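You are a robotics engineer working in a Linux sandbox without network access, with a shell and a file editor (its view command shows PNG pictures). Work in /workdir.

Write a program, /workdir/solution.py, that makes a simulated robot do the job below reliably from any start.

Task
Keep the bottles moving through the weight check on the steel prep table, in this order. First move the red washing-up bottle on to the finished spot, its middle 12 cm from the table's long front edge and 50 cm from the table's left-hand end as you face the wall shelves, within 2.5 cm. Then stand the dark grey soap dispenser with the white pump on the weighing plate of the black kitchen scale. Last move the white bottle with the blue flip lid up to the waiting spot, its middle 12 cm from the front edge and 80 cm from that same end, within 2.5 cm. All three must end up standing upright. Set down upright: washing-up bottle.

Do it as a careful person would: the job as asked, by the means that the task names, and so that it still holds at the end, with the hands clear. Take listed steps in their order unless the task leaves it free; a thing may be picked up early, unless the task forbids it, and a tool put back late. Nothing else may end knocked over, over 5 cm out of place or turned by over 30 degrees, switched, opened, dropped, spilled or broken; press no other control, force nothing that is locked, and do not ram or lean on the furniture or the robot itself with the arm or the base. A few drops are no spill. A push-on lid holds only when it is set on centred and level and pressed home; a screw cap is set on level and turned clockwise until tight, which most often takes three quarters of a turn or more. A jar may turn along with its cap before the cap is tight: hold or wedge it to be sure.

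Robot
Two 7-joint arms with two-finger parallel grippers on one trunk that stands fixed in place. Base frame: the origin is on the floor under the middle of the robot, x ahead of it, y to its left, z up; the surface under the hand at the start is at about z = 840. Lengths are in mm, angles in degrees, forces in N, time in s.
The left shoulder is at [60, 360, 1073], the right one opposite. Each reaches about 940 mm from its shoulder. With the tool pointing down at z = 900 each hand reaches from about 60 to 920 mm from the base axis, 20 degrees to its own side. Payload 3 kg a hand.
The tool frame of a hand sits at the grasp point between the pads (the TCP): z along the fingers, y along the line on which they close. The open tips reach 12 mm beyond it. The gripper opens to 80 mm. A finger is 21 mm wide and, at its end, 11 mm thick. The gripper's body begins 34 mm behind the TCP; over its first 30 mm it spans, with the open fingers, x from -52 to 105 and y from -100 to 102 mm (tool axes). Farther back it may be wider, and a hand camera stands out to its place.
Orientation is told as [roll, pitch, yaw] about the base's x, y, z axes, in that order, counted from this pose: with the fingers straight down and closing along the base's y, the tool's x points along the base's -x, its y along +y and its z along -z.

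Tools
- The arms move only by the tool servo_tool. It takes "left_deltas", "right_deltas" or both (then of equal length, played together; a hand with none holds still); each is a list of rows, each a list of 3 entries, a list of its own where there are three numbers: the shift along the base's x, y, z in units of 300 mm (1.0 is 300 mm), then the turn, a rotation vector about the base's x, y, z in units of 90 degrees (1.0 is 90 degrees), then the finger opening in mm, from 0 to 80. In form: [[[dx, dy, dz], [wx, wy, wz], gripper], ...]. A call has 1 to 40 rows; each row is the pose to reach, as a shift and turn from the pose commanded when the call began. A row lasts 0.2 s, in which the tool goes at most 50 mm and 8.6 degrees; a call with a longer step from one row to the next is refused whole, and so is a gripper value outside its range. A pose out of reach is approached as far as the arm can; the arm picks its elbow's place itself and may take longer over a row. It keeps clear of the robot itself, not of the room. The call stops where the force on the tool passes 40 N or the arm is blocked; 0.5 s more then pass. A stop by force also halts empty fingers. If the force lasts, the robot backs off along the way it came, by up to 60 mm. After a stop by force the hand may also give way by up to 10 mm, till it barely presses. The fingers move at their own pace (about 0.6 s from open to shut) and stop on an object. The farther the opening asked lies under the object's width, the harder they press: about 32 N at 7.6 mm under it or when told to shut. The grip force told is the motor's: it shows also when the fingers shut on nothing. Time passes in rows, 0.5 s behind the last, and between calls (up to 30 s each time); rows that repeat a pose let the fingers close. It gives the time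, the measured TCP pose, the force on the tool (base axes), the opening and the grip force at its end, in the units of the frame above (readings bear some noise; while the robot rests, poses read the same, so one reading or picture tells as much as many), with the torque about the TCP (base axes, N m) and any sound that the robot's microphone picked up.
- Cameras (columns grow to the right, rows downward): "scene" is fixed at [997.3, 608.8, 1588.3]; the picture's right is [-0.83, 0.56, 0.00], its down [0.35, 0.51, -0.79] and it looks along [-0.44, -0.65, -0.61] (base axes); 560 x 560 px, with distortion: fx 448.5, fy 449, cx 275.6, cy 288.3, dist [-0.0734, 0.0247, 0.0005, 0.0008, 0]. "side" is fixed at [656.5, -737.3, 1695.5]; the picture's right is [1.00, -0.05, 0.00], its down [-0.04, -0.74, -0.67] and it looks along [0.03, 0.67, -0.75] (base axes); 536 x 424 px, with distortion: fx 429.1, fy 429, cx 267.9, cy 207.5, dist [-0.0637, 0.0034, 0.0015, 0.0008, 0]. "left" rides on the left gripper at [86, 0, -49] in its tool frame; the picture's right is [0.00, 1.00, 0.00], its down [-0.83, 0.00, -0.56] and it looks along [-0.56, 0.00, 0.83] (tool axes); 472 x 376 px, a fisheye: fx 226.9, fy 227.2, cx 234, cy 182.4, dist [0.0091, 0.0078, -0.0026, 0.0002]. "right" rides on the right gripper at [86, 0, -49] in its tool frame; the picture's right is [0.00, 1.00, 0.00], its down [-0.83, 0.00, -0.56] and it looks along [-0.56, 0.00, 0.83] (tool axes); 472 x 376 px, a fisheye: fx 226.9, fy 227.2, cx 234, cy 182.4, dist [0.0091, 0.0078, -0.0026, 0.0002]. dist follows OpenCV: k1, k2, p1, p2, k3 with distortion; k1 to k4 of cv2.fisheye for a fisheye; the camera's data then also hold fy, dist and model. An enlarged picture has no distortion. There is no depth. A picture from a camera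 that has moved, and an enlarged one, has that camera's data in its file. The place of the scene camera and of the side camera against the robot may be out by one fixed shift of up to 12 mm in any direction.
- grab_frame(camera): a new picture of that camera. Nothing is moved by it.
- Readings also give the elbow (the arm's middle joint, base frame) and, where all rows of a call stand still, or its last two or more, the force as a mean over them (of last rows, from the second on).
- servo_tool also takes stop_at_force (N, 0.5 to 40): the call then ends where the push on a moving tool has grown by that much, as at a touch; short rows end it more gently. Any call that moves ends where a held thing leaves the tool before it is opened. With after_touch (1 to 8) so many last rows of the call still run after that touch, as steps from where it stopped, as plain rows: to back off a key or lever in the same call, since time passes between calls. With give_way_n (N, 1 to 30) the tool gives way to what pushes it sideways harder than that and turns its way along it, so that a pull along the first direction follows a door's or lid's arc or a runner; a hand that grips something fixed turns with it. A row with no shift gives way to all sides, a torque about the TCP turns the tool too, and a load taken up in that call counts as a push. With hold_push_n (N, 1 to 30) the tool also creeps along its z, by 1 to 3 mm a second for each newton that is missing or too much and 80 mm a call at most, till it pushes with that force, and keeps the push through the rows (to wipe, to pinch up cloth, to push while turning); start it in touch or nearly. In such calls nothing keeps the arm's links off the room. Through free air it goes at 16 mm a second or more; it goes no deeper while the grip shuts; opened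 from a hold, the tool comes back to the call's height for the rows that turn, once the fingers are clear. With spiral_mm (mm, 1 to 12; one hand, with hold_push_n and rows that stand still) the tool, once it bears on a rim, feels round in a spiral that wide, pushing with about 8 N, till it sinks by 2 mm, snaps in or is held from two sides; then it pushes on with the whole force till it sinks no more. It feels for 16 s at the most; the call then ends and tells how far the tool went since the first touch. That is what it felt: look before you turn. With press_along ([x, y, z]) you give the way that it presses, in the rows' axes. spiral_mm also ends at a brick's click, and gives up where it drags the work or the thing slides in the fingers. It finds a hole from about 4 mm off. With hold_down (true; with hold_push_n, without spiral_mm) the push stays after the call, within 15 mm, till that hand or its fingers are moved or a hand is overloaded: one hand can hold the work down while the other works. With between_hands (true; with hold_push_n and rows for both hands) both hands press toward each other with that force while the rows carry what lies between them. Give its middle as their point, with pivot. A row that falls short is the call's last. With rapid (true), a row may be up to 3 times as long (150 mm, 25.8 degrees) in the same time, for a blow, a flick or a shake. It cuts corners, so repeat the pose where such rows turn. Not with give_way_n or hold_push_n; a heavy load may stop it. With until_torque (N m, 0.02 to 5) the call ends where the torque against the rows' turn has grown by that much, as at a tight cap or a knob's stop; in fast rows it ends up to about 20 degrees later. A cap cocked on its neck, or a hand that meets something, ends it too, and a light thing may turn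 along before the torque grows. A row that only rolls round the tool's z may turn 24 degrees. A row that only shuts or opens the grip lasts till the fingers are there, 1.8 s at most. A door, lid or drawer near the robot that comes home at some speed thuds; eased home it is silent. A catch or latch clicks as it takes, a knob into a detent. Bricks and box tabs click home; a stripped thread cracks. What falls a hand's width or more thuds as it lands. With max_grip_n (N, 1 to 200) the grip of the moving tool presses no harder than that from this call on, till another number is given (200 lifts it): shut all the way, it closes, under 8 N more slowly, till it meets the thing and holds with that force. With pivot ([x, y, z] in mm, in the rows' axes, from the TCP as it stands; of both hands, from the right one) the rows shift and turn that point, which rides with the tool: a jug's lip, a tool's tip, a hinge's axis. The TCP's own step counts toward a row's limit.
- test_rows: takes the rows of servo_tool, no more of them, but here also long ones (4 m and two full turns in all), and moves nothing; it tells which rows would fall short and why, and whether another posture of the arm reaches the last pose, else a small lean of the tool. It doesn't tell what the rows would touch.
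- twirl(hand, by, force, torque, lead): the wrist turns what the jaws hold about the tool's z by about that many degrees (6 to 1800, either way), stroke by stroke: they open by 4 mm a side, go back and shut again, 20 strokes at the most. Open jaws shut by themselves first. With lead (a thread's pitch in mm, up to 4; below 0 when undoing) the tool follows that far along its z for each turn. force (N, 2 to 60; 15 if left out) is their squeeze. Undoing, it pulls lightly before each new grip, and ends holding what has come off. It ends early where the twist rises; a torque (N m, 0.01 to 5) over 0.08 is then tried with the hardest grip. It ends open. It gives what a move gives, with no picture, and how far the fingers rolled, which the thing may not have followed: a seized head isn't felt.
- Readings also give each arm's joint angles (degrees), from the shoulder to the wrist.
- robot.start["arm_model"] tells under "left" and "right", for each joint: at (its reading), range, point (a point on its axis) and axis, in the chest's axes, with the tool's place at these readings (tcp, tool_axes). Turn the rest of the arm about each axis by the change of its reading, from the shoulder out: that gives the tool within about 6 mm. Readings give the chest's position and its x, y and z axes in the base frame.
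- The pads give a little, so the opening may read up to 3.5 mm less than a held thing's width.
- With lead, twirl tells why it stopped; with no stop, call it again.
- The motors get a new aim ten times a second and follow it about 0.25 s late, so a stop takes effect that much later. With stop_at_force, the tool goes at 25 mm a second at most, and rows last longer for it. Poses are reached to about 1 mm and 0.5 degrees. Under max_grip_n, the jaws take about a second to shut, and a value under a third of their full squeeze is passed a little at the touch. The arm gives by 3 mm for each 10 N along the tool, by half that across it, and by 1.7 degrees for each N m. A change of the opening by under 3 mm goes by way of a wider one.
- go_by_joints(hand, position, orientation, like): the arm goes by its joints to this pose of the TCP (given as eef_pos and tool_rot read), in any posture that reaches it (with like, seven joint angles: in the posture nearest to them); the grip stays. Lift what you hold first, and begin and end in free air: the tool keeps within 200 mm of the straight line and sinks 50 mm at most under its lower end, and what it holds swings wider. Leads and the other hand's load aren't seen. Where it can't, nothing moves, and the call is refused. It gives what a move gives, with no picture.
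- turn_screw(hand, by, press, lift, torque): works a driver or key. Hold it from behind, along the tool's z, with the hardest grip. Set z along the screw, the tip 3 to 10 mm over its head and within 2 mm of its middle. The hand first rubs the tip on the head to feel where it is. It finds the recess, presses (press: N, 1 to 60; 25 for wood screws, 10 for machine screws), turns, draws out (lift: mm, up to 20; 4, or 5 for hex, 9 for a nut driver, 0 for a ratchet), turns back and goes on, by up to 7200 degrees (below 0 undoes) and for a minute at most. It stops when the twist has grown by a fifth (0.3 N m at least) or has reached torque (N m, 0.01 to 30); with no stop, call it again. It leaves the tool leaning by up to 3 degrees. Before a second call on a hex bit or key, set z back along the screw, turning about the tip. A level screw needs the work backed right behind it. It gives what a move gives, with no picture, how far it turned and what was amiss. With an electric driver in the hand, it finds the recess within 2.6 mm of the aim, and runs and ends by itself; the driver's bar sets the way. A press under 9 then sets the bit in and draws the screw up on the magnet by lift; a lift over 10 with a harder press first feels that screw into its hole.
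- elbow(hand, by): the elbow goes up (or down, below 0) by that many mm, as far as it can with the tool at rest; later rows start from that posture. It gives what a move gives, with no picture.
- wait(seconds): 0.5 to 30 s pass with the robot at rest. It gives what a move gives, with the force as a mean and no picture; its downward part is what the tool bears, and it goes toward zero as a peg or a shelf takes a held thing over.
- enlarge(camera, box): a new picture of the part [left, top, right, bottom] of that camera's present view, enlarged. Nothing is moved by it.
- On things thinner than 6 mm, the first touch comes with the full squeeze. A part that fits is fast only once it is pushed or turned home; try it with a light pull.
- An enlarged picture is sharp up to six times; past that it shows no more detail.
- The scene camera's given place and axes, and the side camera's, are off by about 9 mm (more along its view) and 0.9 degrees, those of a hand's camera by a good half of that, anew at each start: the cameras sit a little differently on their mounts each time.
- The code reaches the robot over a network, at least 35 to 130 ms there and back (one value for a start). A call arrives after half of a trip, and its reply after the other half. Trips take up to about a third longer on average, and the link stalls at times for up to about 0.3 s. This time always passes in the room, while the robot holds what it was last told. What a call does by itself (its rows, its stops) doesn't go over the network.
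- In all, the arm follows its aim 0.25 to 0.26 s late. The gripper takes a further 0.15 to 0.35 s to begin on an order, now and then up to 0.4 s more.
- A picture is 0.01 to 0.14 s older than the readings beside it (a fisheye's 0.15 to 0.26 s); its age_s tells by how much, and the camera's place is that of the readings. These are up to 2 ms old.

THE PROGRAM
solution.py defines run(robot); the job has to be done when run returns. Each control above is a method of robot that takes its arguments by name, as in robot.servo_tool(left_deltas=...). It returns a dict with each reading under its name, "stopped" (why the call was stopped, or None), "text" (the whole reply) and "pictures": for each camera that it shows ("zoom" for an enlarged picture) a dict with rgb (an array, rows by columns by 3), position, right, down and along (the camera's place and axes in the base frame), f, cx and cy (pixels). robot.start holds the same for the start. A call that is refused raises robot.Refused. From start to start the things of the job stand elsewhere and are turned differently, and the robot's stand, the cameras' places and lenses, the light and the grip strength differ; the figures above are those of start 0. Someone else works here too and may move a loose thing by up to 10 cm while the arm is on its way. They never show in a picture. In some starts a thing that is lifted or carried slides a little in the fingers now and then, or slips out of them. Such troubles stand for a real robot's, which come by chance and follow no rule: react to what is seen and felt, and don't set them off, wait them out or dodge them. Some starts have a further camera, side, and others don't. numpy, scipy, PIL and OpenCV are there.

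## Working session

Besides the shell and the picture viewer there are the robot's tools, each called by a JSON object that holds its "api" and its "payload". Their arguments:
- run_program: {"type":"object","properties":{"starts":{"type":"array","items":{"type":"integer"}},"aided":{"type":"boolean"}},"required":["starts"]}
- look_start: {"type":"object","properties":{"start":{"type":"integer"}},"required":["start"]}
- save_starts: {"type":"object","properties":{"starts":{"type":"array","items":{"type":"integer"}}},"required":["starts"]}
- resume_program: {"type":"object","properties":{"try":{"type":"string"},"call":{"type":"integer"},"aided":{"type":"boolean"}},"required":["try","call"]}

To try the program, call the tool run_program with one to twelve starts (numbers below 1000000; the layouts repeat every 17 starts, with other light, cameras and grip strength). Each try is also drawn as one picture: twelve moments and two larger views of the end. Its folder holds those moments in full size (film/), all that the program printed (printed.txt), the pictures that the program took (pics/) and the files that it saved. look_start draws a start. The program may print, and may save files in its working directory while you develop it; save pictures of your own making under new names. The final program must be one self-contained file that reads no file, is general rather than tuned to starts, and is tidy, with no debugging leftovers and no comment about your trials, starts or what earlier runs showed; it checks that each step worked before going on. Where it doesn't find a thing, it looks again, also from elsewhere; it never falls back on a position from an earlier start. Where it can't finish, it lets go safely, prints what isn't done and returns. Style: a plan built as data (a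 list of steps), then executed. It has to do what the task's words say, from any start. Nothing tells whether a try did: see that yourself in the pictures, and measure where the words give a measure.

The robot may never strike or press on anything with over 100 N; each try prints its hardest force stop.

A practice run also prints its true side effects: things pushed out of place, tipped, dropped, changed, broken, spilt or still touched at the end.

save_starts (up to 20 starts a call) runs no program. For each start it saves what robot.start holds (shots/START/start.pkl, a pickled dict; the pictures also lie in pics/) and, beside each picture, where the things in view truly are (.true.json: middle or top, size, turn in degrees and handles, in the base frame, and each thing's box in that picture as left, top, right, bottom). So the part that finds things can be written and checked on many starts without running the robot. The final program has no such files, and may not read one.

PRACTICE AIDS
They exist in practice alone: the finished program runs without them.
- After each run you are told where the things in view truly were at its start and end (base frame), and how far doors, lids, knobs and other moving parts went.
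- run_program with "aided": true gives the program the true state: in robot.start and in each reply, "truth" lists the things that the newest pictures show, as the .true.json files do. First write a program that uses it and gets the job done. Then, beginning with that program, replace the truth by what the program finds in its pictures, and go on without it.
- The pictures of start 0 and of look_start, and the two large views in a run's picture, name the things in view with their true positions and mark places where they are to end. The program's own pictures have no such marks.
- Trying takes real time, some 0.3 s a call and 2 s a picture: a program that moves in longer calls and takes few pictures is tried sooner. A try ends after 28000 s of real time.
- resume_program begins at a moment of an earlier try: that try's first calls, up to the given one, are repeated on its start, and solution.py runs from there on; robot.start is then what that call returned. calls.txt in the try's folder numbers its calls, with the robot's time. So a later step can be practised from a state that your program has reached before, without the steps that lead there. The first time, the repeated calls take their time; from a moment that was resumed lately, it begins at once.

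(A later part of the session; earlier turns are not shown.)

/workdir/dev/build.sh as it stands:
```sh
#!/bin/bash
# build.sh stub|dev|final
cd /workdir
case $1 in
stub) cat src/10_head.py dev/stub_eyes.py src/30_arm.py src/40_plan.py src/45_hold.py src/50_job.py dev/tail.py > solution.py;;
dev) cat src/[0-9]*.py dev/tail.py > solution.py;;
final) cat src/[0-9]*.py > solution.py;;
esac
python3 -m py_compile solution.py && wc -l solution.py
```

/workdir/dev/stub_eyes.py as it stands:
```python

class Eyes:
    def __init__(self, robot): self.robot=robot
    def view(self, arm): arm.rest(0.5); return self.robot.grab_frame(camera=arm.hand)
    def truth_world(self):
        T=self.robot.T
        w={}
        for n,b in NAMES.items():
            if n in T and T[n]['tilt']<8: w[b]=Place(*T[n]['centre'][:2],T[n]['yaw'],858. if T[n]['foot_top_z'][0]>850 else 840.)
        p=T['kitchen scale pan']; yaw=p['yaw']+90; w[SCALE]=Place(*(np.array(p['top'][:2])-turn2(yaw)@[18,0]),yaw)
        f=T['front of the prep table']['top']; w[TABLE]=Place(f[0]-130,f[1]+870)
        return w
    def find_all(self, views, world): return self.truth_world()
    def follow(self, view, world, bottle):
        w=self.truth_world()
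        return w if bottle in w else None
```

View /workdir/viz/m1.jpg

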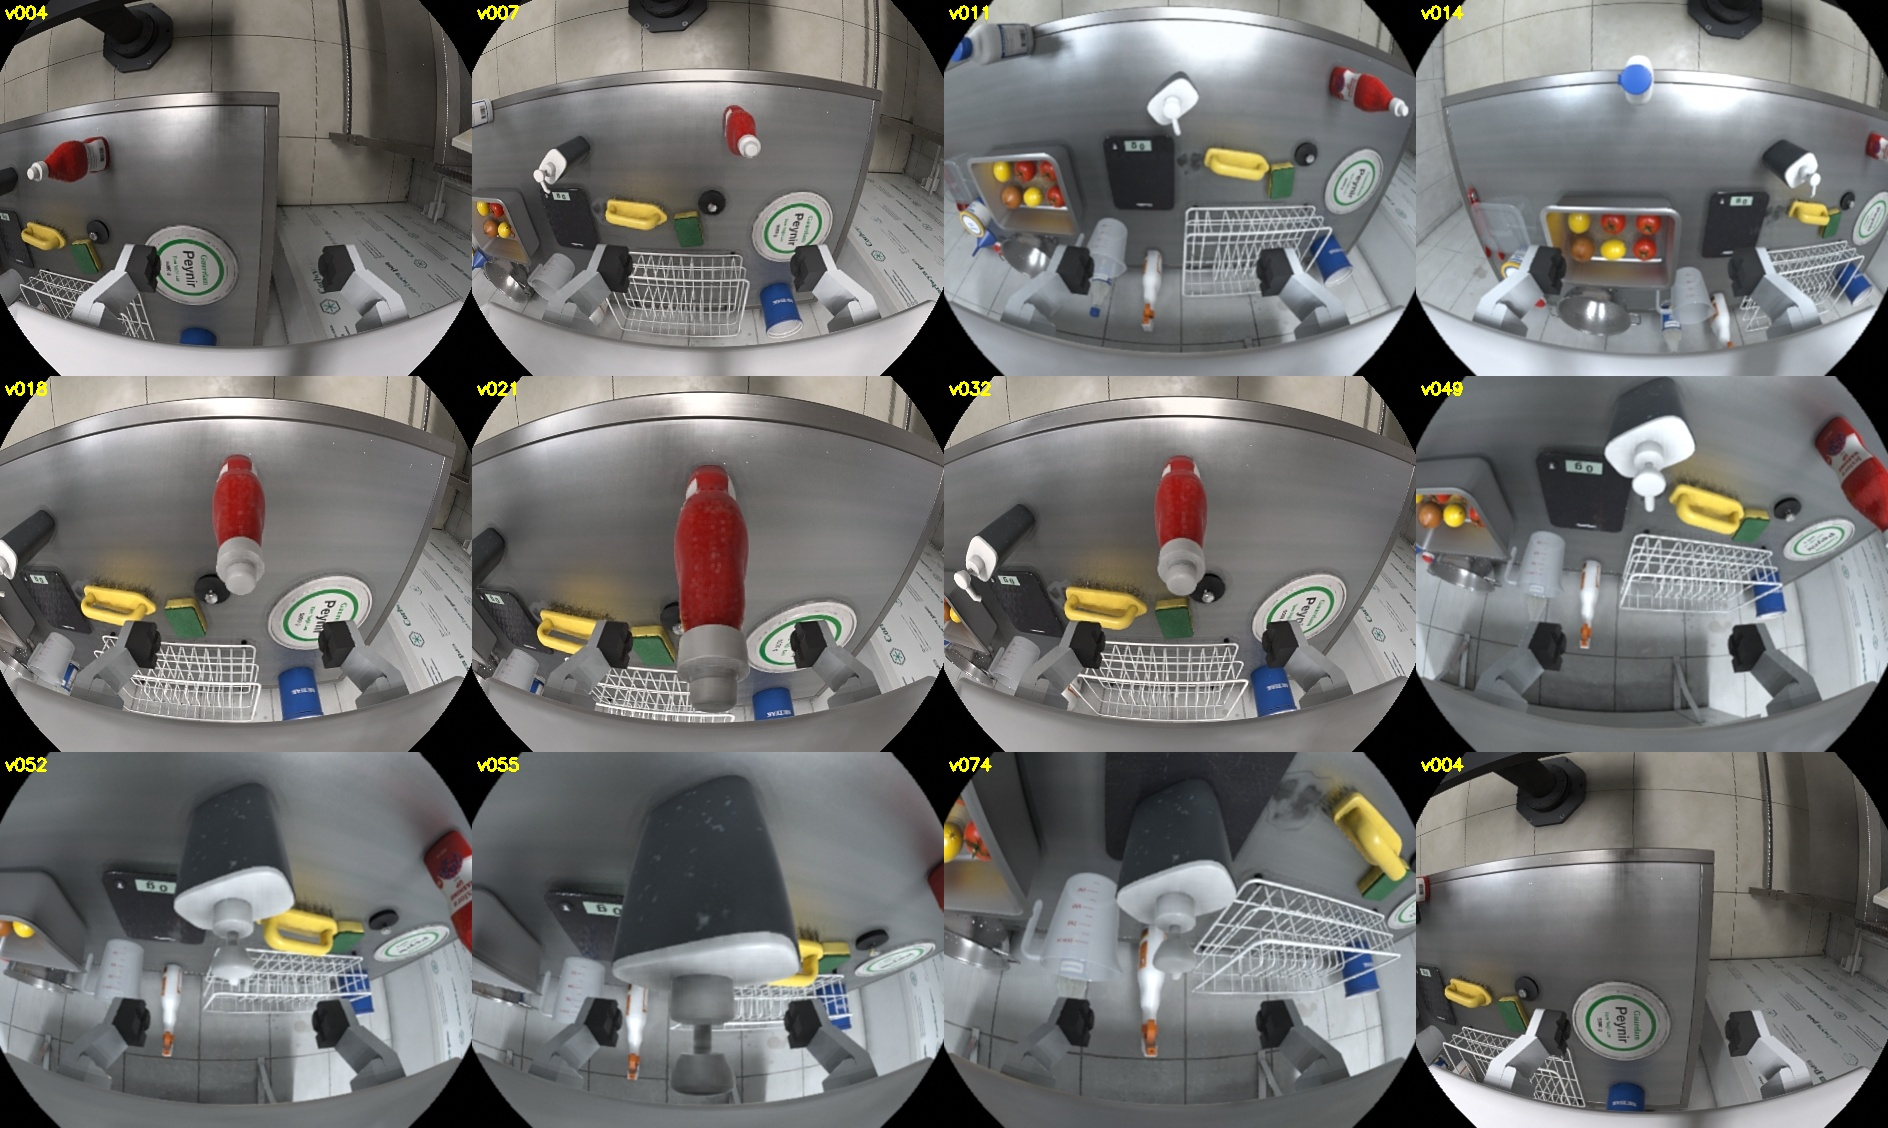

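```bash
cd /workdir; dev/build.sh stub
```

```text
831 solution.py
```

{"api": "run_program", "payload": {"starts": [3,4,5,6,7,11], "aided": true}}

```text
start 3: the program ran to its end; ended at 290 s after 171 calls; force stops 0; side effects: none; picture: runs/008_start3/film.png
truly, at the start (base frame, mm): washing-up liquid middle [693.0, 365.0, 952.0], turned 0.0 degrees; front of the prep table top [640.0, -80.0, 840.0], turned 0.0 degrees; grey soap dispenser middle [723.0, 44.0, 912.0], turned -109.0 degrees; kitchen scale pan top [918.0, -90.0, 858.0], turned -90.0 degrees; cream cleaner middle [731.0, -180.0, 943.0], turned 0.0 degrees; cream cleaner flip lid middle [731.0, -180.0, 1050.0], turned to -0.0 degrees (shut 0.0, open 150.0); soap pump middle [718.0, 49.0, 1006.0], slid to -0.0 (shut 0.0, open 13.0); kitchen scale tare button middle [814.0, -145.0, 859.0], slid to -0.0 (shut 0.0, open 2.0); kitchen scale middle [900.0, -90.0, 849.0], turned -90.0 degrees; tomato middle [870.0, -330.0, 869.0], turned 0.0 degrees; scrubbing brush middle [849.0, 147.0, 882.0], turned 80.0 degrees; tomato middle [870.0, -420.0, 869.0], turned 80.0 degrees
truly, at the end (base frame, mm): washing-up liquid middle [630.0, 291.0, 952.0], turned 1.0 degrees; front of the prep table top [640.0, -80.0, 840.0], turned 0.0 degrees; grey soap dispenser middle [902.0, -91.0, 930.0], turned 176.0 degrees; kitchen scale pan top [918.0, -90.0, 858.0], turned -90.0 degrees; cream cleaner middle [631.0, -11.0, 943.0], turned 6.0 degrees
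truly, parts that move: cream cleaner flip lid turns from 0 (shut) to 150 (open) degrees: -0 at the start, -0 to 0.2 on the way, -0 at the end; soap pump slides from 0 (shut) to 13 (open) mm: -0 at the start, -0 to 0.1 on the way, -0 at the end; kitchen scale tare button slides from 0 (shut) to 2 (open) mm: -0 at the start, -0 to -0 on the way, -0 at the end; spray bottle trigger turns from 0 (shut) to 20 (open) degrees: -0 at the start, -0 to -0 on the way, -0 at the end
Done: the red washing-up bottle stands on the finished spot, 1 mm from its middle.
Done: the soap dispenser stands on the scale's weighing plate, 16 mm from its middle.
Done: the white bottle stands on the waiting spot, 1 mm from its middle.
calls 171 legs 6 t 289.9 real 401

start 4: the program ran to its end; ended at 281 s after 159 calls; force stops 0; side effects: none; picture: runs/008_start4/film.png
truly, at the start (base frame, mm): washing-up liquid middle [672.0, -32.0, 952.0], turned 0.0 degrees; front of the prep table top [640.0, -130.0, 840.0], turned 0.0 degrees; grey soap dispenser middle [615.0, -143.0, 912.0], turned 34.0 degrees; kitchen scale pan top [918.0, -140.0, 858.0], turned -90.0 degrees; cream cleaner middle [602.0, -328.0, 943.0], turned 0.0 degrees; cream cleaner flip lid middle [602.0, -328.0, 1050.0], turned to -0.0 degrees (shut 0.0, open 150.0); soap pump middle [616.0, -150.0, 1006.0], slid to -0.0 (shut 0.0, open 13.0); scrubbing brush middle [849.0, 97.0, 882.0], turned 80.0 degrees; sink plug middle [830.0, 290.0, 858.0], turned 0.0 degrees; kitchen scale tare button middle [814.0, -195.0, 859.0], slid to -0.0 (shut 0.0, open 2.0); tomato middle [870.0, -380.0, 869.0], turned 0.0 degrees; sponge middle [910.0, 230.0, 856.0]; tomato middle [870.0, -470.0, 869.0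], turned 80.0 degrees
truly, at the end (base frame, mm): washing-up liquid middle [631.0, 241.0, 952.0], turned 0.0 degrees; front of the prep table top [640.0, -130.0, 840.0], turned 0.0 degrees; grey soap dispenser middle [911.0, -131.0, 930.0], turned 97.0 degrees; kitchen scale pan top [918.0, -140.0, 858.0], turned -90.0 degrees; cream cleaner middle [631.0, -60.0, 943.0], turned 6.0 degrees
truly, parts that move: cream cleaner flip lid turns from 0 (shut) to 150 (open) degrees: -0 at the start, -0 to 0.2 on the way, -0 at the end; soap pump slides from 0 (shut) to 13 (open) mm: -0 at the start, -0 to 0.3 on the way, -0 at the end; kitchen scale tare button slides from 0 (shut) to 2 (open) mm: -0 at the start, -0 to -0 on the way, -0 at the end; spray bottle trigger turns from 0 (shut) to 20 (open) degrees: -0 at the start, -0 to -0 on the way, -0 at the end
Done: the red washing-up bottle stands on the finished spot, 1 mm from its middle.
Done: the soap dispenser stands on the scale's weighing plate, 11 mm from its middle.
Done: the white bottle stands on the waiting spot, 1 mm from its middle.
calls 159 legs 5 t 281.0 real 370

start 5: the program ran to its end; ended at 437 s after 263 calls; force stops 0; side effects: none; picture: runs/008_start5/film.png
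truly, at the start (base frame, mm): washing-up liquid middle [658.0, -39.0, 952.0], turned 0.0 degrees; front of the prep table top [640.0, -130.0, 840.0], turned 0.0 degrees; grey soap dispenser middle [688.0, -335.0, 912.0], turned 45.0 degrees; kitchen scale pan top [918.0, -140.0, 858.0], turned -90.0 degrees; cream cleaner middle [554.0, -375.0, 943.0], turned 0.0 degrees; cream cleaner flip lid middle [554.0, -375.0, 1050.0], turned to -0.0 degrees (shut 0.0, open 150.0); soap pump middle [690.0, -341.0, 1006.0], slid to -0.0 (shut 0.0, open 13.0); kitchen scale tare button middle [814.0, -195.0, 859.0], slid to -0.0 (shut 0.0, open 2.0); tomato middle [870.0, -380.0, 869.0], turned 0.0 degrees; tomato middle [870.0, -470.0, 869.0], turned 80.0 degrees
truly, at the end (base frame, mm): washing-up liquid middle [631.0, 239.0, 952.0], turned 0.0 degrees; front of the prep table top [640.0, -130.0, 840.0], turned 0.0 degrees; grey soap dispenser middle [913.0, -134.0, 930.0], turned 88.0 degrees; kitchen scale pan top [918.0, -140.0, 858.0], turned -90.0 degrees; cream cleaner middle [629.0, -60.0, 943.0], turned 16.0 degrees
truly, parts that move: cream cleaner flip lid turns from 0 (shut) to 150 (open) degrees: -0 at the start, -0 to 0.4 on the way, -0 at the end; soap pump slides from 0 (shut) to 13 (open) mm: -0 at the start, -0 to -0 on the way, -0 at the end; kitchen scale tare button slides from 0 (shut) to 2 (open) mm: -0 at the start, -0 to -0 on the way, -0 at the end; spray bottle trigger turns from 0 (shut) to 20 (open) degrees: -0 at the start, -0 to -0 on the way, -0 at the end
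Done: the red washing-up bottle stands on the finished spot, 1 mm from its middle.
Done: the soap dispenser stands on the scale's weighing plate, 8 mm from its middle.
Done: the white bottle stands on the waiting spot, 1 mm from its middle.
calls 263 legs 11 t 436.5 real 570

start 6: the program ran to its end; ended at 287 s after 161 calls; force stops 0; side effects: none; picture: runs/008_start6/film.png
truly, at the start (base frame, mm): washing-up liquid middle [661.0, 131.0, 952.0], turned 0.0 degrees; front of the prep table top [640.0, -130.0, 840.0], turned 0.0 degrees; grey soap dispenser middle [706.0, -400.0, 912.0], turned -37.0 degrees; kitchen scale pan top [918.0, -140.0, 858.0], turned -90.0 degrees; cream cleaner middle [541.0, -482.0, 943.0], turned 0.0 degrees; cream cleaner flip lid middle [541.0, -482.0, 1050.0], turned to -0.0 degrees (shut 0.0, open 150.0); soap pump middle [700.0, -403.0, 1006.0], slid to -0.0 (shut 0.0, open 13.0); scrubbing brush middle [849.0, 97.0, 882.0], turned 80.0 degrees; sink plug middle [830.0, 290.0, 858.0], turned 0.0 degrees; sponge middle [910.0, 230.0, 856.0]; kitchen scale tare button middle [814.0, -195.0, 859.0], slid to -0.0 (shut 0.0, open 2.0); tomato middle [870.0, -380.0, 869.0], turned 0.0 degrees; tomato middle [870.0, -470.0, 869.0], turned 80.0 degrees
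truly, at the end (base frame, mm): washing-up liquid middle [630.0, 240.0, 952.0], turned 0.0 degrees; front of the prep table top [640.0, -130.0, 840.0], turned 0.0 degrees; grey soap dispenser middle [916.0, -146.0, 930.0], turned 81.0 degrees; kitchen scale pan top [918.0, -140.0, 858.0], turned -90.0 degrees; cream cleaner middle [630.0, -58.0, 943.0], turned 1.0 degrees
truly, parts that move: cream cleaner flip lid turns from 0 (shut) to 150 (open) degrees: -0 at the start, -0 to 0.3 on the way, -0 at the end; soap pump slides from 0 (shut) to 13 (open) mm: -0 at the start, -0 to -0 on the way, -0 at the end; kitchen scale tare button slides from 0 (shut) to 2 (open) mm: -0 at the start, -0 to -0 on the way, -0 at the end; spray bottle trigger turns from 0 (shut) to 20 (open) degrees: -0 at the start, -0 to -0 on the way, -0 at the end
Done: the red washing-up bottle stands on the finished spot, 0 mm from its middle.
Done: the soap dispenser stands on the scale's weighing plate, 6 mm from its middle.
Done: the white bottle stands on the waiting spot, 2 mm from its middle.
calls 161 legs 5 t 286.8 real 398

start 7: the program ran to its end; ended at 291 s after 161 calls; force stops 0; side effects: none; picture: runs/008_start7/film.png
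truly, at the start (base frame, mm): washing-up liquid middle [716.0, 70.0, 952.0], turned 0.0 degrees; front of the prep table top [640.0, -130.0, 840.0], turned 0.0 degrees; grey soap dispenser middle [638.0, -329.0, 912.0], turned -109.0 degrees; kitchen scale pan top [918.0, -140.0, 858.0], turned -90.0 degrees; cream cleaner middle [573.0, -433.0, 943.0], turned 0.0 degrees; cream cleaner flip lid middle [573.0, -433.0, 1050.0], turned to -0.0 degrees (shut 0.0, open 150.0); soap pump middle [633.0, -324.0, 1006.0], slid to -0.0 (shut 0.0, open 13.0); kitchen scale tare button middle [814.0, -195.0, 859.0], slid to -0.0 (shut 0.0, open 2.0); tomato middle [870.0, -380.0, 869.0], turned 0.0 degrees; scrubbing brush middle [849.0, 97.0, 882.0], turned 80.0 degrees; tomato middle [870.0, -470.0, 869.0], turned 80.0 degrees; sink plug middle [830.0, 290.0, 858.0], turned 0.0 degrees; lemon middle [870.0, -560.0, 872.0], turned 160.0 degrees; steel pan middle [920.0, -470.0, 890.0], turned -90.0 degrees
truly, at the end (base frame, mm): washing-up liquid middle [633.0, 242.0, 952.0], turned 0.0 degrees; front of the prep table top [640.0, -130.0, 840.0], turned 0.0 degrees; grey soap dispenser middle [922.0, -133.0, 930.0], turned 160.0 degrees; kitchen scale pan top [918.0, -140.0, 858.0], turned -90.0 degrees; cream cleaner middle [630.0, -60.0, 943.0], turned 1.0 degrees
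truly, parts that move: cream cleaner flip lid turns from 0 (shut) to 150 (open) degrees: -0 at the start, -0 to 0.5 on the way, -0 at the end; soap pump slides from 0 (shut) to 13 (open) mm: -0 at the start, -0 to -0 on the way, -0 at the end; kitchen scale tare button slides from 0 (shut) to 2 (open) mm: -0 at the start, -0 to -0 on the way, -0 at the end; spray bottle trigger turns from 0 (shut) to 20 (open) degrees: -0 at the start, -0 to -0 on the way, -0 at the end
Done: the red washing-up bottle stands on the finished spot, 4 mm from its middle.
Done: the soap dispenser stands on the scale's weighing plate, 8 mm from its middle.
Done: the white bottle stands on the waiting spot, 0 mm from its middle.
calls 161 legs 5 t 291.2 real 385

start 11: the program ran to its end; ended at 226 s after 138 calls; force stops 0; side effects: none; picture: runs/008_start11/film.png
truly, at the start (base frame, mm): washing-up liquid middle [574.0, 229.0, 952.0], turned 0.0 degrees; front of the prep table top [640.0, -80.0, 840.0], turned 0.0 degrees; grey soap dispenser middle [693.0, -75.0, 912.0], turned 152.0 degrees; kitchen scale pan top [918.0, -90.0, 858.0], turned -90.0 degrees; cream cleaner middle [559.0, -186.0, 943.0], turned 0.0 degrees; cream cleaner flip lid middle [559.0, -186.0, 1050.0], turned to -0.0 degrees (shut 0.0, open 150.0); soap pump middle [698.0, -71.0, 1006.0], slid to -0.0 (shut 0.0, open 13.0); kitchen scale tare button middle [814.0, -145.0, 859.0], slid to -0.0 (shut 0.0, open 2.0); tomato middle [870.0, -330.0, 869.0], turned 0.0 degrees; scrubbing brush middle [849.0, 147.0, 882.0], turned 80.0 degrees; tomato middle [870.0, -420.0, 869.0], turned 80.0 degrees
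truly, at the end (base frame, mm): washing-up liquid middle [630.0, 289.0, 952.0], turned 0.0 degrees; front of the prep table top [640.0, -80.0, 840.0], turned 0.0 degrees; grey soap dispenser middle [903.0, -89.0, 930.0], turned 167.0 degrees; kitchen scale pan top [918.0, -90.0, 858.0], turned -90.0 degrees; cream cleaner middle [631.0, -10.0, 943.0], turned 0.0 degrees
truly, parts that move: cream cleaner flip lid turns from 0 (shut) to 150 (open) degrees: -0 at the start, -0 to 0.3 on the way, -0 at the end; soap pump slides from 0 (shut) to 13 (open) mm: -0 at the start, -0 to -0 on the way, -0 at the end; kitchen scale tare button slides from 0 (shut) to 2 (open) mm: -0 at the start, -0 to -0 on the way, -0 at the end; spray bottle trigger turns from 0 (shut) to 20 (open) degrees: -0 at the start, -0 to -0 on the way, -0 at the end
Done: the red washing-up bottle stands on the finished spot, 1 mm from its middle.
Done: the soap dispenser stands on the scale's weighing plate, 15 mm from its middle.
Done: the white bottle stands on the waiting spot, 1 mm from its middle.
calls 138 legs 4 t 226.3 real 313
```

```bash
cd /workdir; cat > dev/ev.py <<'E'
import sys,re
# show events of a run's log: legs, stops, big moves with open fingers, tilts
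for d in sys.argv[1:]:
    print('=====',d); last=''; w={'left':80,'right':80}
    for l in open(d+'/log.txt'):
        l=l.rstrip()
        m=re.match(r'(\d+) (left|right) (\d+) (feel)? ?t (\S+) (\[.*?\]) (\[.*?\]) F (\[.*?\]) T (\[.*?\]) w (\S+) (\S+) ?(.*)',l)
        if m:
            n,h,r,feel,t,p,rot,F,T,wd,g,st=m.groups(); was=w[h]; w[h]=float(wd); last=f'{n} {h[0]} {r} t{t} {p} F{F} w{wd}'; cur=(was,w[h])
            if st.strip() and (int(r)>8 or 'force' not in st or w[h]>60): print('  STOP',last,st[:24])
        elif l.startswith('LEG') or l.startswith('SEE') or l.startswith('ERR'): print(l[:150])
        elif 'PART' in l: print(l,'|',last)
        elif 'MOVED' in l:
            t=l.split('tilt')[-1].strip()
            if (min(w.values())>70 and min(cur)>70) or (t!='None' and float(t)>2): print('  ',l.strip(),'|',last)
E
python3 dev/ev.py runs/008_start*
```

```text
===== runs/008_start11
LEG ('red w', 'left', 0, 93, [[574, 229, 0], [630, 290, 0]]) 0.6s
LEG ('soap ', 'right', 30, 417, [[693, -75, 4], [843, -75, 19], [903, -90, 19]]) 0.6s
  STOP 67 r 12 t112.3 [903.5, -88.6, 1005.8] F[-0.1, -0.6, -2.6] w26.4 stopped in row 6 (right 
LEG ('white', 'left', 0, 274, [[559, -186, -45], [574, -186, -45], [630, -10, -45]]) 0.8s
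  STOP 98 l 26 t169.6 [616.9, -49.3, 1045.9] F[1.1, 0.7, -6.9] w39.3 stopped in row 22 (left 
LEG ('white', 'left', 0, 52, [[615, -47, -45], [630, -10, -45]]) 0.4s
===== runs/008_start3
LEG ('red w', 'left', 0, 103, [[693, 365, 0], [630, 290, 0]]) 1.2s
LEG ('white', 'right', 0, 155, [[731, -180, -45], [620, -230, -45]]) 1.9s
LEG ('soap ', 'right', 30, 554, [[723, 44, 88], [723, -46, 13], [873, -91, 13], [903, -91, 13]]) 1.2s
  STOP 86 r 12 t154.7 [902.2, -91.0, 1005.1] F[-0.3, -0.3, -2.2] w26.5 stopped in row 6 (right 
LEG ('white', 'right', 0, 244, [[620, -231, -43], [630, -10, -43]]) 0.6s
LEG ('white', 'right', 0, 245, [[618, -231, -42], [630, -10, -42]]) 1.0s
LEG ('white', 'right', 0, 233, [[617, -229, -39], [630, -10, -39]]) 0.6s
===== runs/008_start4
LEG ('red w', 'left', 0, 292, [[672, -32, 0], [630, 240, 0]]) 0.8s
LEG ('soap ', 'left', 0, 950, [[615, -143, -84], [630, -128, -9]]) 2.9s
  STOP 61 l 19 t110.9 [627.0, -131.2, 995.5] F[0.1, 0.2, -0.9] w29.1 stopped in row 18 (left 
LEG ('soap ', 'right', 42, 399, [[626, -132, -6], [911, -132, -6]]) 1.2s
  STOP 89 r 12 t164.6 [911.4, -131.1, 1003.8] F[0.1, 0.5, -2.1] w26.7 stopped in row 6 (right 
LEG ('white', 'right', 0, 294, [[602, -328, -45], [630, -60, -45]]) 0.8s
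  STOP 119 r 34 t216.8 [620.7, -144.9, 1047.9] F[-0.2, 0.3, 0.4] w41.5 stopped in row 25 (right
LEG ('white', 'left', 0, 99, [[620, -143, -41], [630, -60, -41]]) 0.4s
===== runs/008_start5
LEG ('red w', 'left', 0, 292, [[658, -39, 0], [630, 240, 0]]) 1.6s
  STOP 26 l 36 t49.5 [647.5, 68.0, 1050.8] F[0.1, 0.6, 0.1] w32.2 stopped in row 15 (left 
LEG ('red w', 'left', 0, 178, [[647, 69, 0], [630, 240, 0]]) 0.3s
  STOP 43 l 22 t72.8 [642.4, 119.2, 1050.3] F[-0.4, -0.1, 0.2] w31.4 stopped in row 8 (left h
LEG ('red w', 'left', 0, 130, [[641, 120, 0], [630, 240, 0]]) 0.3s
LEG ('white', 'right', 0, 245, [[554, -375, -45], [569, -375, -45], [620, -500, -45]]) 4.9s
      PART cream cleaner flip lid 0.0 0.4 | 89 r 3 t146.5 [553.7, -375.4, 1046.4] F[-0.5, -0.4, -7.0] w39.3
  STOP 91 r 19 t151.8 [590.8, -427.5, 1045.9] F[0.5, -0.2, -0.4] w41.3 stopped in row 11 (right
      PART cream cleaner flip lid 0.4 0.0 | 91 r 19 t151.8 [590.8, -427.5, 1045.9] F[0.5, -0.2, -0.4] w41.3
LEG ('soap ', 'right', 0, 1035, [[688, -335, -88], [718, -290, -43]]) 4.0s
LEG ('soap ', 'right', 42, 383, [[718, -291, -28], [718, -186, -28], [793, -126, -28], [913, -141, -28]]) 1.8s
  STOP 132 r 16 t216.7 [717.7, -255.7, 996.6] F[-0.4, 0.1, -4.2] w26.5 stopped in row 6 (right 
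LEG ('soap ', 'right', 42, 375, [[718, -255, -14], [718, -180, -14], [808, -120, -14], [913, -135, -14]]) 1.5s
  STOP 160 r 12 t268.2 [913.3, -134.4, 1005.5] F[0.1, 0.8, -2.5] w26.7 stopped in row 6 (right 
LEG ('white', 'right', 0, 395, [[590, -426, -42], [630, -60, -42]]) 0.7s
LEG ('white', 'right', 0, 390, [[587, -424, -36], [630, -60, -36]]) 0.9s
      PART cream cleaner flip lid 0.0 0.4 | 204 r 3 t334.7 [586.6, -424.7, 1045.7] F[0.2, -0.7, -5.3] w39.2
  STOP 206 r 40 t348.1 [620.5, -153.2, 1045.8] F[0.5, -0.9, -7.8] w39.2 stopped in row 36 (right
      PART cream cleaner flip lid 0.4 -0.0 | 208 r 5 t350.7 [619.4, -153.6, 1043.6] F[-0.2, 0.1, -1.0] w41.6
LEG ('white', 'right', 0, 108, [[620, -153, -36], [630, -60, -36]]) 0.4s
  STOP 224 r 12 t372.8 [626.1, -87.0, 1048.4] F[-0.2, 0.8, -0.5] w41.1 stopped in row 10 (right
LEG ('white', 'left', 0, 43, [[625, -86, -32], [630, -60, -32]]) 0.3s
===== runs/008_start6
LEG ('red w', 'left', 0, 122, [[661, 131, 0], [630, 240, 0]]) 1.2s
LEG ('soap ', 'right', 0, 1178, [[706, -400, 25], [721, -385, 145]]) 3.3s
LEG ('soap ', 'right', 42, 503, [[722, -386, -21], [722, -191, -21], [737, -176, -21], [797, -116, -21], [917, -146, -21]]) 1.6s
  STOP 89 r 12 t164.7 [916.7, -146.4, 1003.8] F[-0.3, -0.1, -3.2] w27.2 stopped in row 6 (right 
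LEG ('white', 'right', 0, 701, [[541, -482, -45], [571, -482, -45], [630, -60, -45]]) 0.8s
  STOP 119 r 40 t211.1 [554.4, -481.8, 1046.1] F[-0.7, 0.3, -7.3] w38.9 stopped in row 3 (right 
LEG ('white', 'right', 0, 552, [[553, -480, -45], [568, -480, -45], [630, -60, -45]]) 0.8s
===== runs/008_start7
LEG ('red w', 'left', 0, 209, [[716, 70, 0], [630, 240, 0]]) 0.5s
LEG ('white', 'right', 0, 100, [[573, -433, -45], [620, -500, -45]]) 7.3s
LEG ('soap ', 'right', 0, 1110, [[638, -329, 133], [713, -254, 43]]) 3.8s
LEG ('soap ', 'right', 42, 385, [[713, -253, 43], [728, -178, 43], [803, -118, 43], [923, -133, 43]]) 1.4s
  STOP 107 r 12 t192.5 [922.4, -133.0, 1004.4] F[0.4, -0.5, -4.1] w27.0 stopped in row 6 (right 
LEG ('white', 'right', 0, 457, [[619, -500, -45], [630, -60, -45]]) 0.8s
      PART cream cleaner flip lid 0.0 0.4 | 135 r 2 t235.5 [618.4, -499.6, 1043.6] F[-0.9, -0.3, -7.7] w39.2
      PART cream cleaner flip lid 0.4 -0.0 | 141 r 3 t259.9 [630.5, -59.4, 1037.1] F[0.5, 0.0, 0.3] w79.8
```

```bash
cd /workdir; sed -i 's/def find_all(self, views, world): return self.truth_world()/def find_all(self, views, world): return {} if len(views)<8 and not world else self.truth_world()/' dev/stub_eyes.py; dev/build.sh stub
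```

```text
831 solution.py
```

{"api": "run_program", "payload": {"starts": [2,8,9,10,12,13,14,15,16], "aided": true}}

```text
start 2: the program ran to its end; ended at 233 s after 134 calls; force stops 0; side effects: none; picture: runs/009_start2/film.png
truly, at the start (base frame, mm): washing-up liquid middle [763.0, 278.0, 952.0], turned 0.0 degrees; front of the prep table top [690.0, -130.0, 840.0], turned 0.0 degrees; grey soap dispenser middle [752.0, -67.0, 912.0], turned 91.0 degrees; kitchen scale pan top [968.0, -140.0, 858.0], turned -90.0 degrees; cream cleaner middle [669.0, -363.0, 943.0], turned 0.0 degrees; cream cleaner flip lid middle [669.0, -363.0, 1050.0], turned to -0.0 degrees (shut 0.0, open 150.0); soap pump middle [758.0, -70.0, 1006.0], slid to -0.0 (shut 0.0, open 13.0); kitchen scale tare button middle [864.0, -195.0, 859.0], slid to -0.0 (shut 0.0, open 2.0); sink plug middle [880.0, 290.0, 858.0], turned 0.0 degrees; scrubbing brush middle [899.0, 97.0, 882.0], turned 80.0 degrees
truly, at the end (base frame, mm): washing-up liquid middle [680.0, 241.0, 952.0], turned 0.0 degrees; front of the prep table top [690.0, -130.0, 840.0], turned 0.0 degrees; grey soap dispenser middle [947.0, -157.0, 930.0], turned 90.0 degrees; kitchen scale pan top [968.0, -140.0, 858.0], turned -90.0 degrees; cream cleaner middle [680.0, -59.0, 943.0], turned 1.0 degrees
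truly, parts that move: cream cleaner flip lid turns from 0 (shut) to 150 (open) degrees: -0 at the start, -0 to 0.4 on the way, -0 at the end; soap pump slides from 0 (shut) to 13 (open) mm: -0 at the start, -0 to -0 on the way, -0 at the end; kitchen scale tare button slides from 0 (shut) to 2 (open) mm: -0 at the start, -0 to -0 on the way, -0 at the end; spray bottle trigger turns from 0 (shut) to 20 (open) degrees: -0 at the start, -0 to -0 on the way, -0 at the end
Done: the red washing-up bottle stands on the finished spot, 1 mm from its middle.
Done: the soap dispenser stands on the scale's weighing plate, 27 mm from its middle.
Done: the white bottle stands on the waiting spot, 1 mm from its middle.
calls 134 legs 3 t 232.8 real 334

start 8: the program ran to its end; ended at 317 s after 203 calls; force stops 0; side effects: none; picture: runs/009_start8/film.png
truly, at the start (base frame, mm): washing-up liquid middle [708.0, 102.0, 952.0], turned 0.0 degrees; front of the prep table top [640.0, -180.0, 840.0], turned 0.0 degrees; grey soap dispenser middle [716.0, -136.0, 912.0], turned -127.0 degrees; kitchen scale pan top [918.0, -190.0, 858.0], turned -90.0 degrees; cream cleaner middle [607.0, -357.0, 943.0], turned 0.0 degrees; cream cleaner flip lid middle [607.0, -357.0, 1050.0], turned to -0.0 degrees (shut 0.0, open 150.0); soap pump middle [713.0, -130.0, 1006.0], slid to -0.0 (shut 0.0, open 13.0); kitchen scale tare button middle [814.0, -245.0, 859.0], slid to -0.0 (shut 0.0, open 2.0)
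truly, at the end (base frame, mm): washing-up liquid middle [630.0, 190.0, 952.0], turned 0.0 degrees; front of the prep table top [640.0, -180.0, 840.0], turned 0.0 degrees; grey soap dispenser middle [912.0, -194.0, 930.0], turned -157.0 degrees; kitchen scale pan top [918.0, -190.0, 858.0], turned -90.0 degrees; cream cleaner middle [630.0, -110.0, 943.0], turned 5.0 degrees
truly, parts that move: cream cleaner flip lid turns from 0 (shut) to 150 (open) degrees: -0 at the start, -0 to 0.1 on the way, -0 at the end; soap pump slides from 0 (shut) to 13 (open) mm: -0 at the start, -0 to 1.5 on the way, -0 at the end; kitchen scale tare button slides from 0 (shut) to 2 (open) mm: -0 at the start, -0 to -0 on the way, -0 at the end
Done: the red washing-up bottle stands on the finished spot, 0 mm from its middle.
Done: the soap dispenser stands on the scale's weighing plate, 7 mm from its middle.
Done: the white bottle stands on the waiting spot, 0 mm from its middle.
calls 203 legs 7 t 317.4 real 480

start 9: the program ran to its end; ended at 228 s after 135 calls; force stops 0; side effects: none; picture: runs/009_start9/film.png
truly, at the start (base frame, mm): washing-up liquid middle [550.0, 87.0, 952.0], turned 0.0 degrees; front of the prep table top [640.0, -130.0, 840.0], turned 0.0 degrees; grey soap dispenser middle [715.0, -186.0, 912.0], turned 56.0 degrees; kitchen scale pan top [918.0, -140.0, 858.0], turned -90.0 degrees; cream cleaner middle [562.0, -371.0, 943.0], turned 0.0 degrees; cream cleaner flip lid middle [562.0, -371.0, 1050.0], turned to -0.0 degrees (shut 0.0, open 150.0); soap pump middle [718.0, -192.0, 1006.0], slid to -0.0 (shut 0.0, open 13.0); sink plug middle [830.0, 290.0, 858.0], turned 0.0 degrees; scrubbing brush middle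 [849.0, 97.0, 882.0], turned 80.0 degrees; sponge middle [910.0, 230.0, 856.0]; kitchen scale tare button middle [814.0, -195.0, 859.0], slid to -0.0 (shut 0.0, open 2.0); tomato middle [870.0, -380.0, 869.0], turned 0.0 degrees; tomato middle [870.0, -470.0, 869.0], turned 80.0 degrees
truly, at the end (base frame, mm): washing-up liquid middle [631.0, 240.0, 952.0], turned 0.0 degrees; front of the prep table top [640.0, -130.0, 840.0], turned 0.0 degrees; grey soap dispenser middle [910.0, -141.0, 930.0], turned 57.0 degrees; kitchen scale pan top [918.0, -140.0, 858.0], turned -90.0 degrees; cream cleaner middle [630.0, -60.0, 943.0], turned 1.0 degrees
truly, parts that move: cream cleaner flip lid turns from 0 (shut) to 150 (open) degrees: -0 at the start, -0 to -0 on the way, -0 at the end; soap pump slides from 0 (shut) to 13 (open) mm: -0 at the start, -0 to -0 on the way, -0 at the end; kitchen scale tare button slides from 0 (shut) to 2 (open) mm: -0 at the start, -0 to -0 on the way, -0 at the end; spray bottle trigger turns from 0 (shut) to 20 (open) degrees: -0 at the start, -0 to -0 on the way, -0 at the end
Done: the red washing-up bottle stands on the finished spot, 1 mm from its middle.
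Done: the soap dispenser stands on the scale's weighing plate, 8 mm from its middle.
Done: the white bottle stands on the waiting spot, 0 mm from its middle.
calls 135 legs 3 t 228.1 real 332

start 10: the program ran to its end; ended at 348 s after 223 calls; force stops 0; side effects: none; picture: runs/009_start10/film.png
truly, at the start (base frame, mm): washing-up liquid middle [715.0, 119.0, 952.0], turned 0.0 degrees; front of the prep table top [640.0, -130.0, 840.0], turned 0.0 degrees; grey soap dispenser middle [565.0, -109.0, 912.0], turned 178.0 degrees; kitchen scale pan top [918.0, -140.0, 858.0], turned -90.0 degrees; cream cleaner middle [722.0, -515.0, 943.0], turned 0.0 degrees; soap pump middle [568.0, -103.0, 1006.0], slid to -0.0 (shut 0.0, open 13.0); scrubbing brush middle [849.0, 97.0, 882.0], turned 80.0 degrees; cream cleaner flip lid middle [722.0, -515.0, 1050.0], turned to -0.0 degrees (shut 0.0, open 150.0); sink plug middle [830.0, 290.0, 858.0], turned 0.0 degrees; sponge middle [910.0, 230.0, 856.0]; kitchen scale tare button middle [814.0, -195.0, 859.0], slid to -0.0 (shut 0.0, open 2.0)
truly, at the end (base frame, mm): washing-up liquid middle [627.0, 239.0, 952.0], turned 0.0 degrees; front of the prep table top [640.0, -130.0, 840.0], turned 0.0 degrees; grey soap dispenser middle [908.0, -134.0, 930.0], turned 171.0 degrees; kitchen scale pan top [918.0, -140.0, 858.0], turned -90.0 degrees; cream cleaner middle [628.0, -62.0, 943.0], turned 8.0 degrees
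truly, parts that move: soap pump slides from 0 (shut) to 13 (open) mm: -0 at the start, -0 to 0.9 on the way, -0 at the end; cream cleaner flip lid turns from 0 (shut) to 150 (open) degrees: -0 at the start, -0 to 0.1 on the way, -0 at the end; kitchen scale tare button slides from 0 (shut) to 2 (open) mm: -0 at the start, -0 to -0 on the way, -0 at the end; spray bottle trigger turns from 0 (shut) to 20 (open) degrees: -0 at the start, -0 to -0 on the way, -0 at the end
Done: the red washing-up bottle stands on the finished spot, 3 mm from its middle.
Done: the soap dispenser stands on the scale's weighing plate, 12 mm from its middle.
Done: the white bottle stands on the waiting spot, 3 mm from its middle.
calls 223 legs 8 t 348.4 real 496

start 12: the program ran to its end; ended at 237 s after 134 calls; force stops 0; side effects: none; picture: runs/009_start12/film.png
truly, at the start (base frame, mm): washing-up liquid middle [644.0, 100.0, 952.0], turned 0.0 degrees; front of the prep table top [690.0, -180.0, 840.0], turned 0.0 degrees; grey soap dispenser middle [672.0, -396.0, 912.0], turned -170.0 degrees; kitchen scale pan top [968.0, -190.0, 858.0], turned -90.0 degrees; cream cleaner middle [585.0, -200.0, 943.0], turned 0.0 degrees; soap pump middle [674.0, -390.0, 1006.0], slid to -0.0 (shut 0.0, open 13.0); cream cleaner flip lid middle [585.0, -200.0, 1050.0], turned to -0.0 degrees (shut 0.0, open 150.0); kitchen scale tare button middle [864.0, -245.0, 859.0], slid to -0.0 (shut 0.0, open 2.0)
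truly, at the end (base frame, mm): washing-up liquid middle [681.0, 190.0, 952.0], turned 0.0 degrees; front of the prep table top [690.0, -180.0, 840.0], turned 0.0 degrees; grey soap dispenser middle [943.0, -186.0, 930.0], turned -170.0 degrees; kitchen scale pan top [968.0, -190.0, 858.0], turned -90.0 degrees; cream cleaner middle [681.0, -109.0, 943.0], turned 1.0 degrees
truly, parts that move: soap pump slides from 0 (shut) to 13 (open) mm: -0 at the start, -0 to -0 on the way, -0 at the end; cream cleaner flip lid turns from 0 (shut) to 150 (open) degrees: -0 at the start, -0 to 0.4 on the way, -0 at the end; kitchen scale tare button slides from 0 (shut) to 2 (open) mm: -0 at the start, -0 to -0 on the way, -0 at the end; spray bottle trigger turns from 0 (shut) to 20 (open) degrees: -0 at the start, -0 to -0 on the way, -0 at the end
Done: the red washing-up bottle stands on the finished spot, 1 mm from its middle.
Done: the soap dispenser stands on the scale's weighing plate, 25 mm from its middle.
Done: the white bottle stands on the waiting spot, 1 mm from its middle.
calls 134 legs 3 t 236.8 real 336

start 13: the program ran to its end; ended at 294 s after 173 calls; force stops 0; side effects: none; picture: runs/009_start13/film.png
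truly, at the start (base frame, mm): washing-up liquid middle [568.0, 40.0, 952.0], turned 0.0 degrees; front of the prep table top [640.0, -180.0, 840.0], turned 0.0 degrees; grey soap dispenser middle [589.0, -78.0, 912.0], turned 20.0 degrees; kitchen scale pan top [918.0, -190.0, 858.0], turned -90.0 degrees; cream cleaner middle [572.0, -324.0, 943.0], turned 0.0 degrees; cream cleaner flip lid middle [572.0, -324.0, 1050.0], turned to -0.0 degrees (shut 0.0, open 150.0); soap pump middle [588.0, -85.0, 1006.0], slid to -0.0 (shut 0.0, open 13.0); sink plug middle [830.0, 240.0, 858.0], turned 0.0 degrees; scrubbing brush middle [849.0, 47.0, 882.0], turned 80.0 degrees; kitchen scale tare button middle [814.0, -245.0, 859.0], slid to -0.0 (shut 0.0, open 2.0)
truly, at the end (base frame, mm): washing-up liquid middle [630.0, 192.0, 952.0], turned 0.0 degrees; front of the prep table top [640.0, -180.0, 840.0], turned 0.0 degrees; grey soap dispenser middle [917.0, -183.0, 930.0], turned 95.0 degrees; kitchen scale pan top [918.0, -190.0, 858.0], turned -90.0 degrees; cream cleaner middle [630.0, -107.0, 943.0], turned 4.0 degrees
truly, parts that move: cream cleaner flip lid turns from 0 (shut) to 150 (open) degrees: -0 at the start, -0 to 0.2 on the way, -0 at the end; soap pump slides from 0 (shut) to 13 (open) mm: -0 at the start, -0 to -0 on the way, -0 at the end; kitchen scale tare button slides from 0 (shut) to 2 (open) mm: -0 at the start, -0 to -0 on the way, -0 at the end; spray bottle trigger turns from 0 (shut) to 20 (open) degrees: -0 at the start, -0 to -0 on the way, -0 at the end
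Done: the red washing-up bottle stands on the finished spot, 2 mm from its middle.
Done: the soap dispenser stands on the scale's weighing plate, 7 mm from its middle.
Done: the white bottle stands on the waiting spot, 3 mm from its middle.
calls 173 legs 5 t 294.0 real 431

start 14: the program ran to its end; ended at 308 s after 174 calls; force stops 0; side effects: none; picture: runs/009_start14/film.png
truly, at the start (base frame, mm): washing-up liquid middle [576.0, 179.0, 952.0], turned 0.0 degrees; front of the prep table top [640.0, -130.0, 840.0], turned 0.0 degrees; grey soap dispenser middle [567.0, -264.0, 912.0], turned -170.0 degrees; kitchen scale pan top [918.0, -140.0, 858.0], turned -90.0 degrees; cream cleaner middle [675.0, -287.0, 943.0], turned 0.0 degrees; cream cleaner flip lid middle [675.0, -287.0, 1050.0], turned to -0.0 degrees (shut 0.0, open 150.0); soap pump middle [569.0, -258.0, 1006.0], slid to -0.0 (shut 0.0, open 13.0); kitchen scale tare button middle [814.0, -195.0, 859.0], slid to -0.0 (shut 0.0, open 2.0); sink plug middle [830.0, 290.0, 858.0], turned 0.0 degrees; scrubbing brush middle [849.0, 97.0, 882.0], turned 80.0 degrees; sponge middle [910.0, 230.0, 856.0]; tomato middle [870.0, -380.0, 869.0], turned 0.0 degrees
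truly, at the end (base frame, mm): washing-up liquid middle [631.0, 240.0, 952.0], turned 0.0 degrees; front of the prep table top [640.0, -130.0, 840.0], turned 0.0 degrees; grey soap dispenser middle [910.0, -143.0, 930.0], turned 173.0 degrees; kitchen scale pan top [918.0, -140.0, 858.0], turned -90.0 degrees; cream cleaner middle [629.0, -60.0, 943.0], turned 4.0 degrees
truly, parts that move: cream cleaner flip lid turns from 0 (shut) to 150 (open) degrees: -0 at the start, -0 to 0.2 on the way, 0 at the end; soap pump slides from 0 (shut) to 13 (open) mm: -0 at the start, -0 to -0 on the way, -0 at the end; kitchen scale tare button slides from 0 (shut) to 2 (open) mm: -0 at the start, -0 to -0 on the way, -0 at the end; spray bottle trigger turns from 0 (shut) to 20 (open) degrees: -0 at the start, -0 to -0 on the way, -0 at the end
Done: the red washing-up bottle stands on the finished spot, 1 mm from its middle.
Done: the soap dispenser stands on the scale's weighing plate, 9 mm from its middle.
Done: the white bottle stands on the waiting spot, 1 mm from its middle.
calls 174 legs 5 t 308.0 real 433

start 15: the program ran to its end; ended at 263 s after 155 calls; force stops 0; side effects: none; picture: runs/009_start15/film.png
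truly, at the start (base frame, mm): washing-up liquid middle [611.0, 82.0, 952.0], turned 0.0 degrees; front of the prep table top [690.0, -180.0, 840.0], turned 0.0 degrees; grey soap dispenser middle [632.0, -305.0, 912.0], turned 25.0 degrees; kitchen scale pan top [968.0, -190.0, 858.0], turned -90.0 degrees; cream cleaner middle [805.0, -320.0, 943.0], turned 0.0 degrees; soap pump middle [632.0, -312.0, 1006.0], slid to -0.0 (shut 0.0, open 13.0); cream cleaner flip lid middle [805.0, -320.0, 1050.0], turned to -0.0 degrees (shut 0.0, open 150.0); scrubbing brush middle [899.0, 47.0, 882.0], turned 80.0 degrees; sink plug middle [880.0, 240.0, 858.0], turned 0.0 degrees; kitchen scale tare button middle [864.0, -245.0, 859.0], slid to -0.0 (shut 0.0, open 2.0); sponge middle [960.0, 180.0, 856.0]
truly, at the end (base frame, mm): washing-up liquid middle [682.0, 191.0, 952.0], turned 0.0 degrees; front of the prep table top [690.0, -180.0, 840.0], turned 0.0 degrees; grey soap dispenser middle [946.0, -185.0, 930.0], turned 116.0 degrees; kitchen scale pan top [968.0, -190.0, 858.0], turned -90.0 degrees; cream cleaner middle [679.0, -109.0, 943.0], turned 0.0 degrees
truly, parts that move: soap pump slides from 0 (shut) to 13 (open) mm: -0 at the start, -0 to -0 on the way, -0 at the end; cream cleaner flip lid turns from 0 (shut) to 150 (open) degrees: -0 at the start, -0 to 0.3 on the way, -0 at the end; kitchen scale tare button slides from 0 (shut) to 2 (open) mm: -0 at the start, -0 to -0 on the way, -0 at the end; spray bottle trigger turns from 0 (shut) to 20 (open) degrees: -0 at the start, -0 to -0 on the way, -0 at the end
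Done: the red washing-up bottle stands on the finished spot, 2 mm from its middle.
Done: the soap dispenser stands on the scale's weighing plate, 23 mm from its middle.
Done: the white bottle stands on the waiting spot, 1 mm from its middle.
calls 155 legs 4 t 262.6 real 370

start 16: the program ran to its end; ended at 329 s after 181 calls; force stops 0; side effects: none; picture: runs/009_start16/film.png
truly, at the start (base frame, mm): washing-up liquid middle [718.0, -50.0, 952.0], turned 0.0 degrees; front of the prep table top [640.0, -130.0, 840.0], turned 0.0 degrees; grey soap dispenser middle [639.0, 61.0, 912.0], turned -78.0 degrees; kitchen scale pan top [918.0, -140.0, 858.0], turned -90.0 degrees; cream cleaner middle [692.0, -312.0, 943.0], turned 0.0 degrees; cream cleaner flip lid middle [692.0, -312.0, 1050.0], turned to -0.0 degrees (shut 0.0, open 150.0); soap pump middle [633.0, 63.0, 1006.0], slid to -0.0 (shut 0.0, open 13.0); kitchen scale tare button middle [814.0, -195.0, 859.0], slid to -0.0 (shut 0.0, open 2.0); sink plug middle [830.0, 290.0, 858.0], turned 0.0 degrees; tomato middle [870.0, -380.0, 869.0], turned 0.0 degrees; scrubbing brush middle [849.0, 97.0, 882.0], turned 80.0 degrees; kitchen scale middle [900.0, -140.0, 849.0], turned -90.0 degrees; tomato middle [870.0, -470.0, 869.0], turned 80.0 degrees; sponge middle [910.0, 230.0, 856.0]
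truly, at the end (base frame, mm): washing-up liquid middle [630.0, 240.0, 952.0], turned 0.0 degrees; front of the prep table top [640.0, -130.0, 840.0], turned 0.0 degrees; grey soap dispenser middle [912.0, -133.0, 930.0], turned 177.0 degrees; kitchen scale pan top [918.0, -140.0, 858.0], turned -90.0 degrees; cream cleaner middle [631.0, -59.0, 943.0], turned 0.0 degrees
truly, parts that move: cream cleaner flip lid turns from 0 (shut) to 150 (open) degrees: -0 at the start, -0 to 0.3 on the way, -0 at the end; soap pump slides from 0 (shut) to 13 (open) mm: -0 at the start, -0 to 0.2 on the way, -0 at the end; kitchen scale tare button slides from 0 (shut) to 2 (open) mm: -0 at the start, -0 to -0 on the way, -0 at the end; spray bottle trigger turns from 0 (shut) to 20 (open) degrees: -0 at the start, -0 to -0 on the way, -0 at the end
Done: the red washing-up bottle stands on the finished spot, 0 mm from its middle.
Done: the soap dispenser stands on the scale's weighing plate, 9 mm from its middle.
Done: the white bottle stands on the waiting spot, 1 mm from its middle.
calls 181 legs 5 t 328.8 real 445
```

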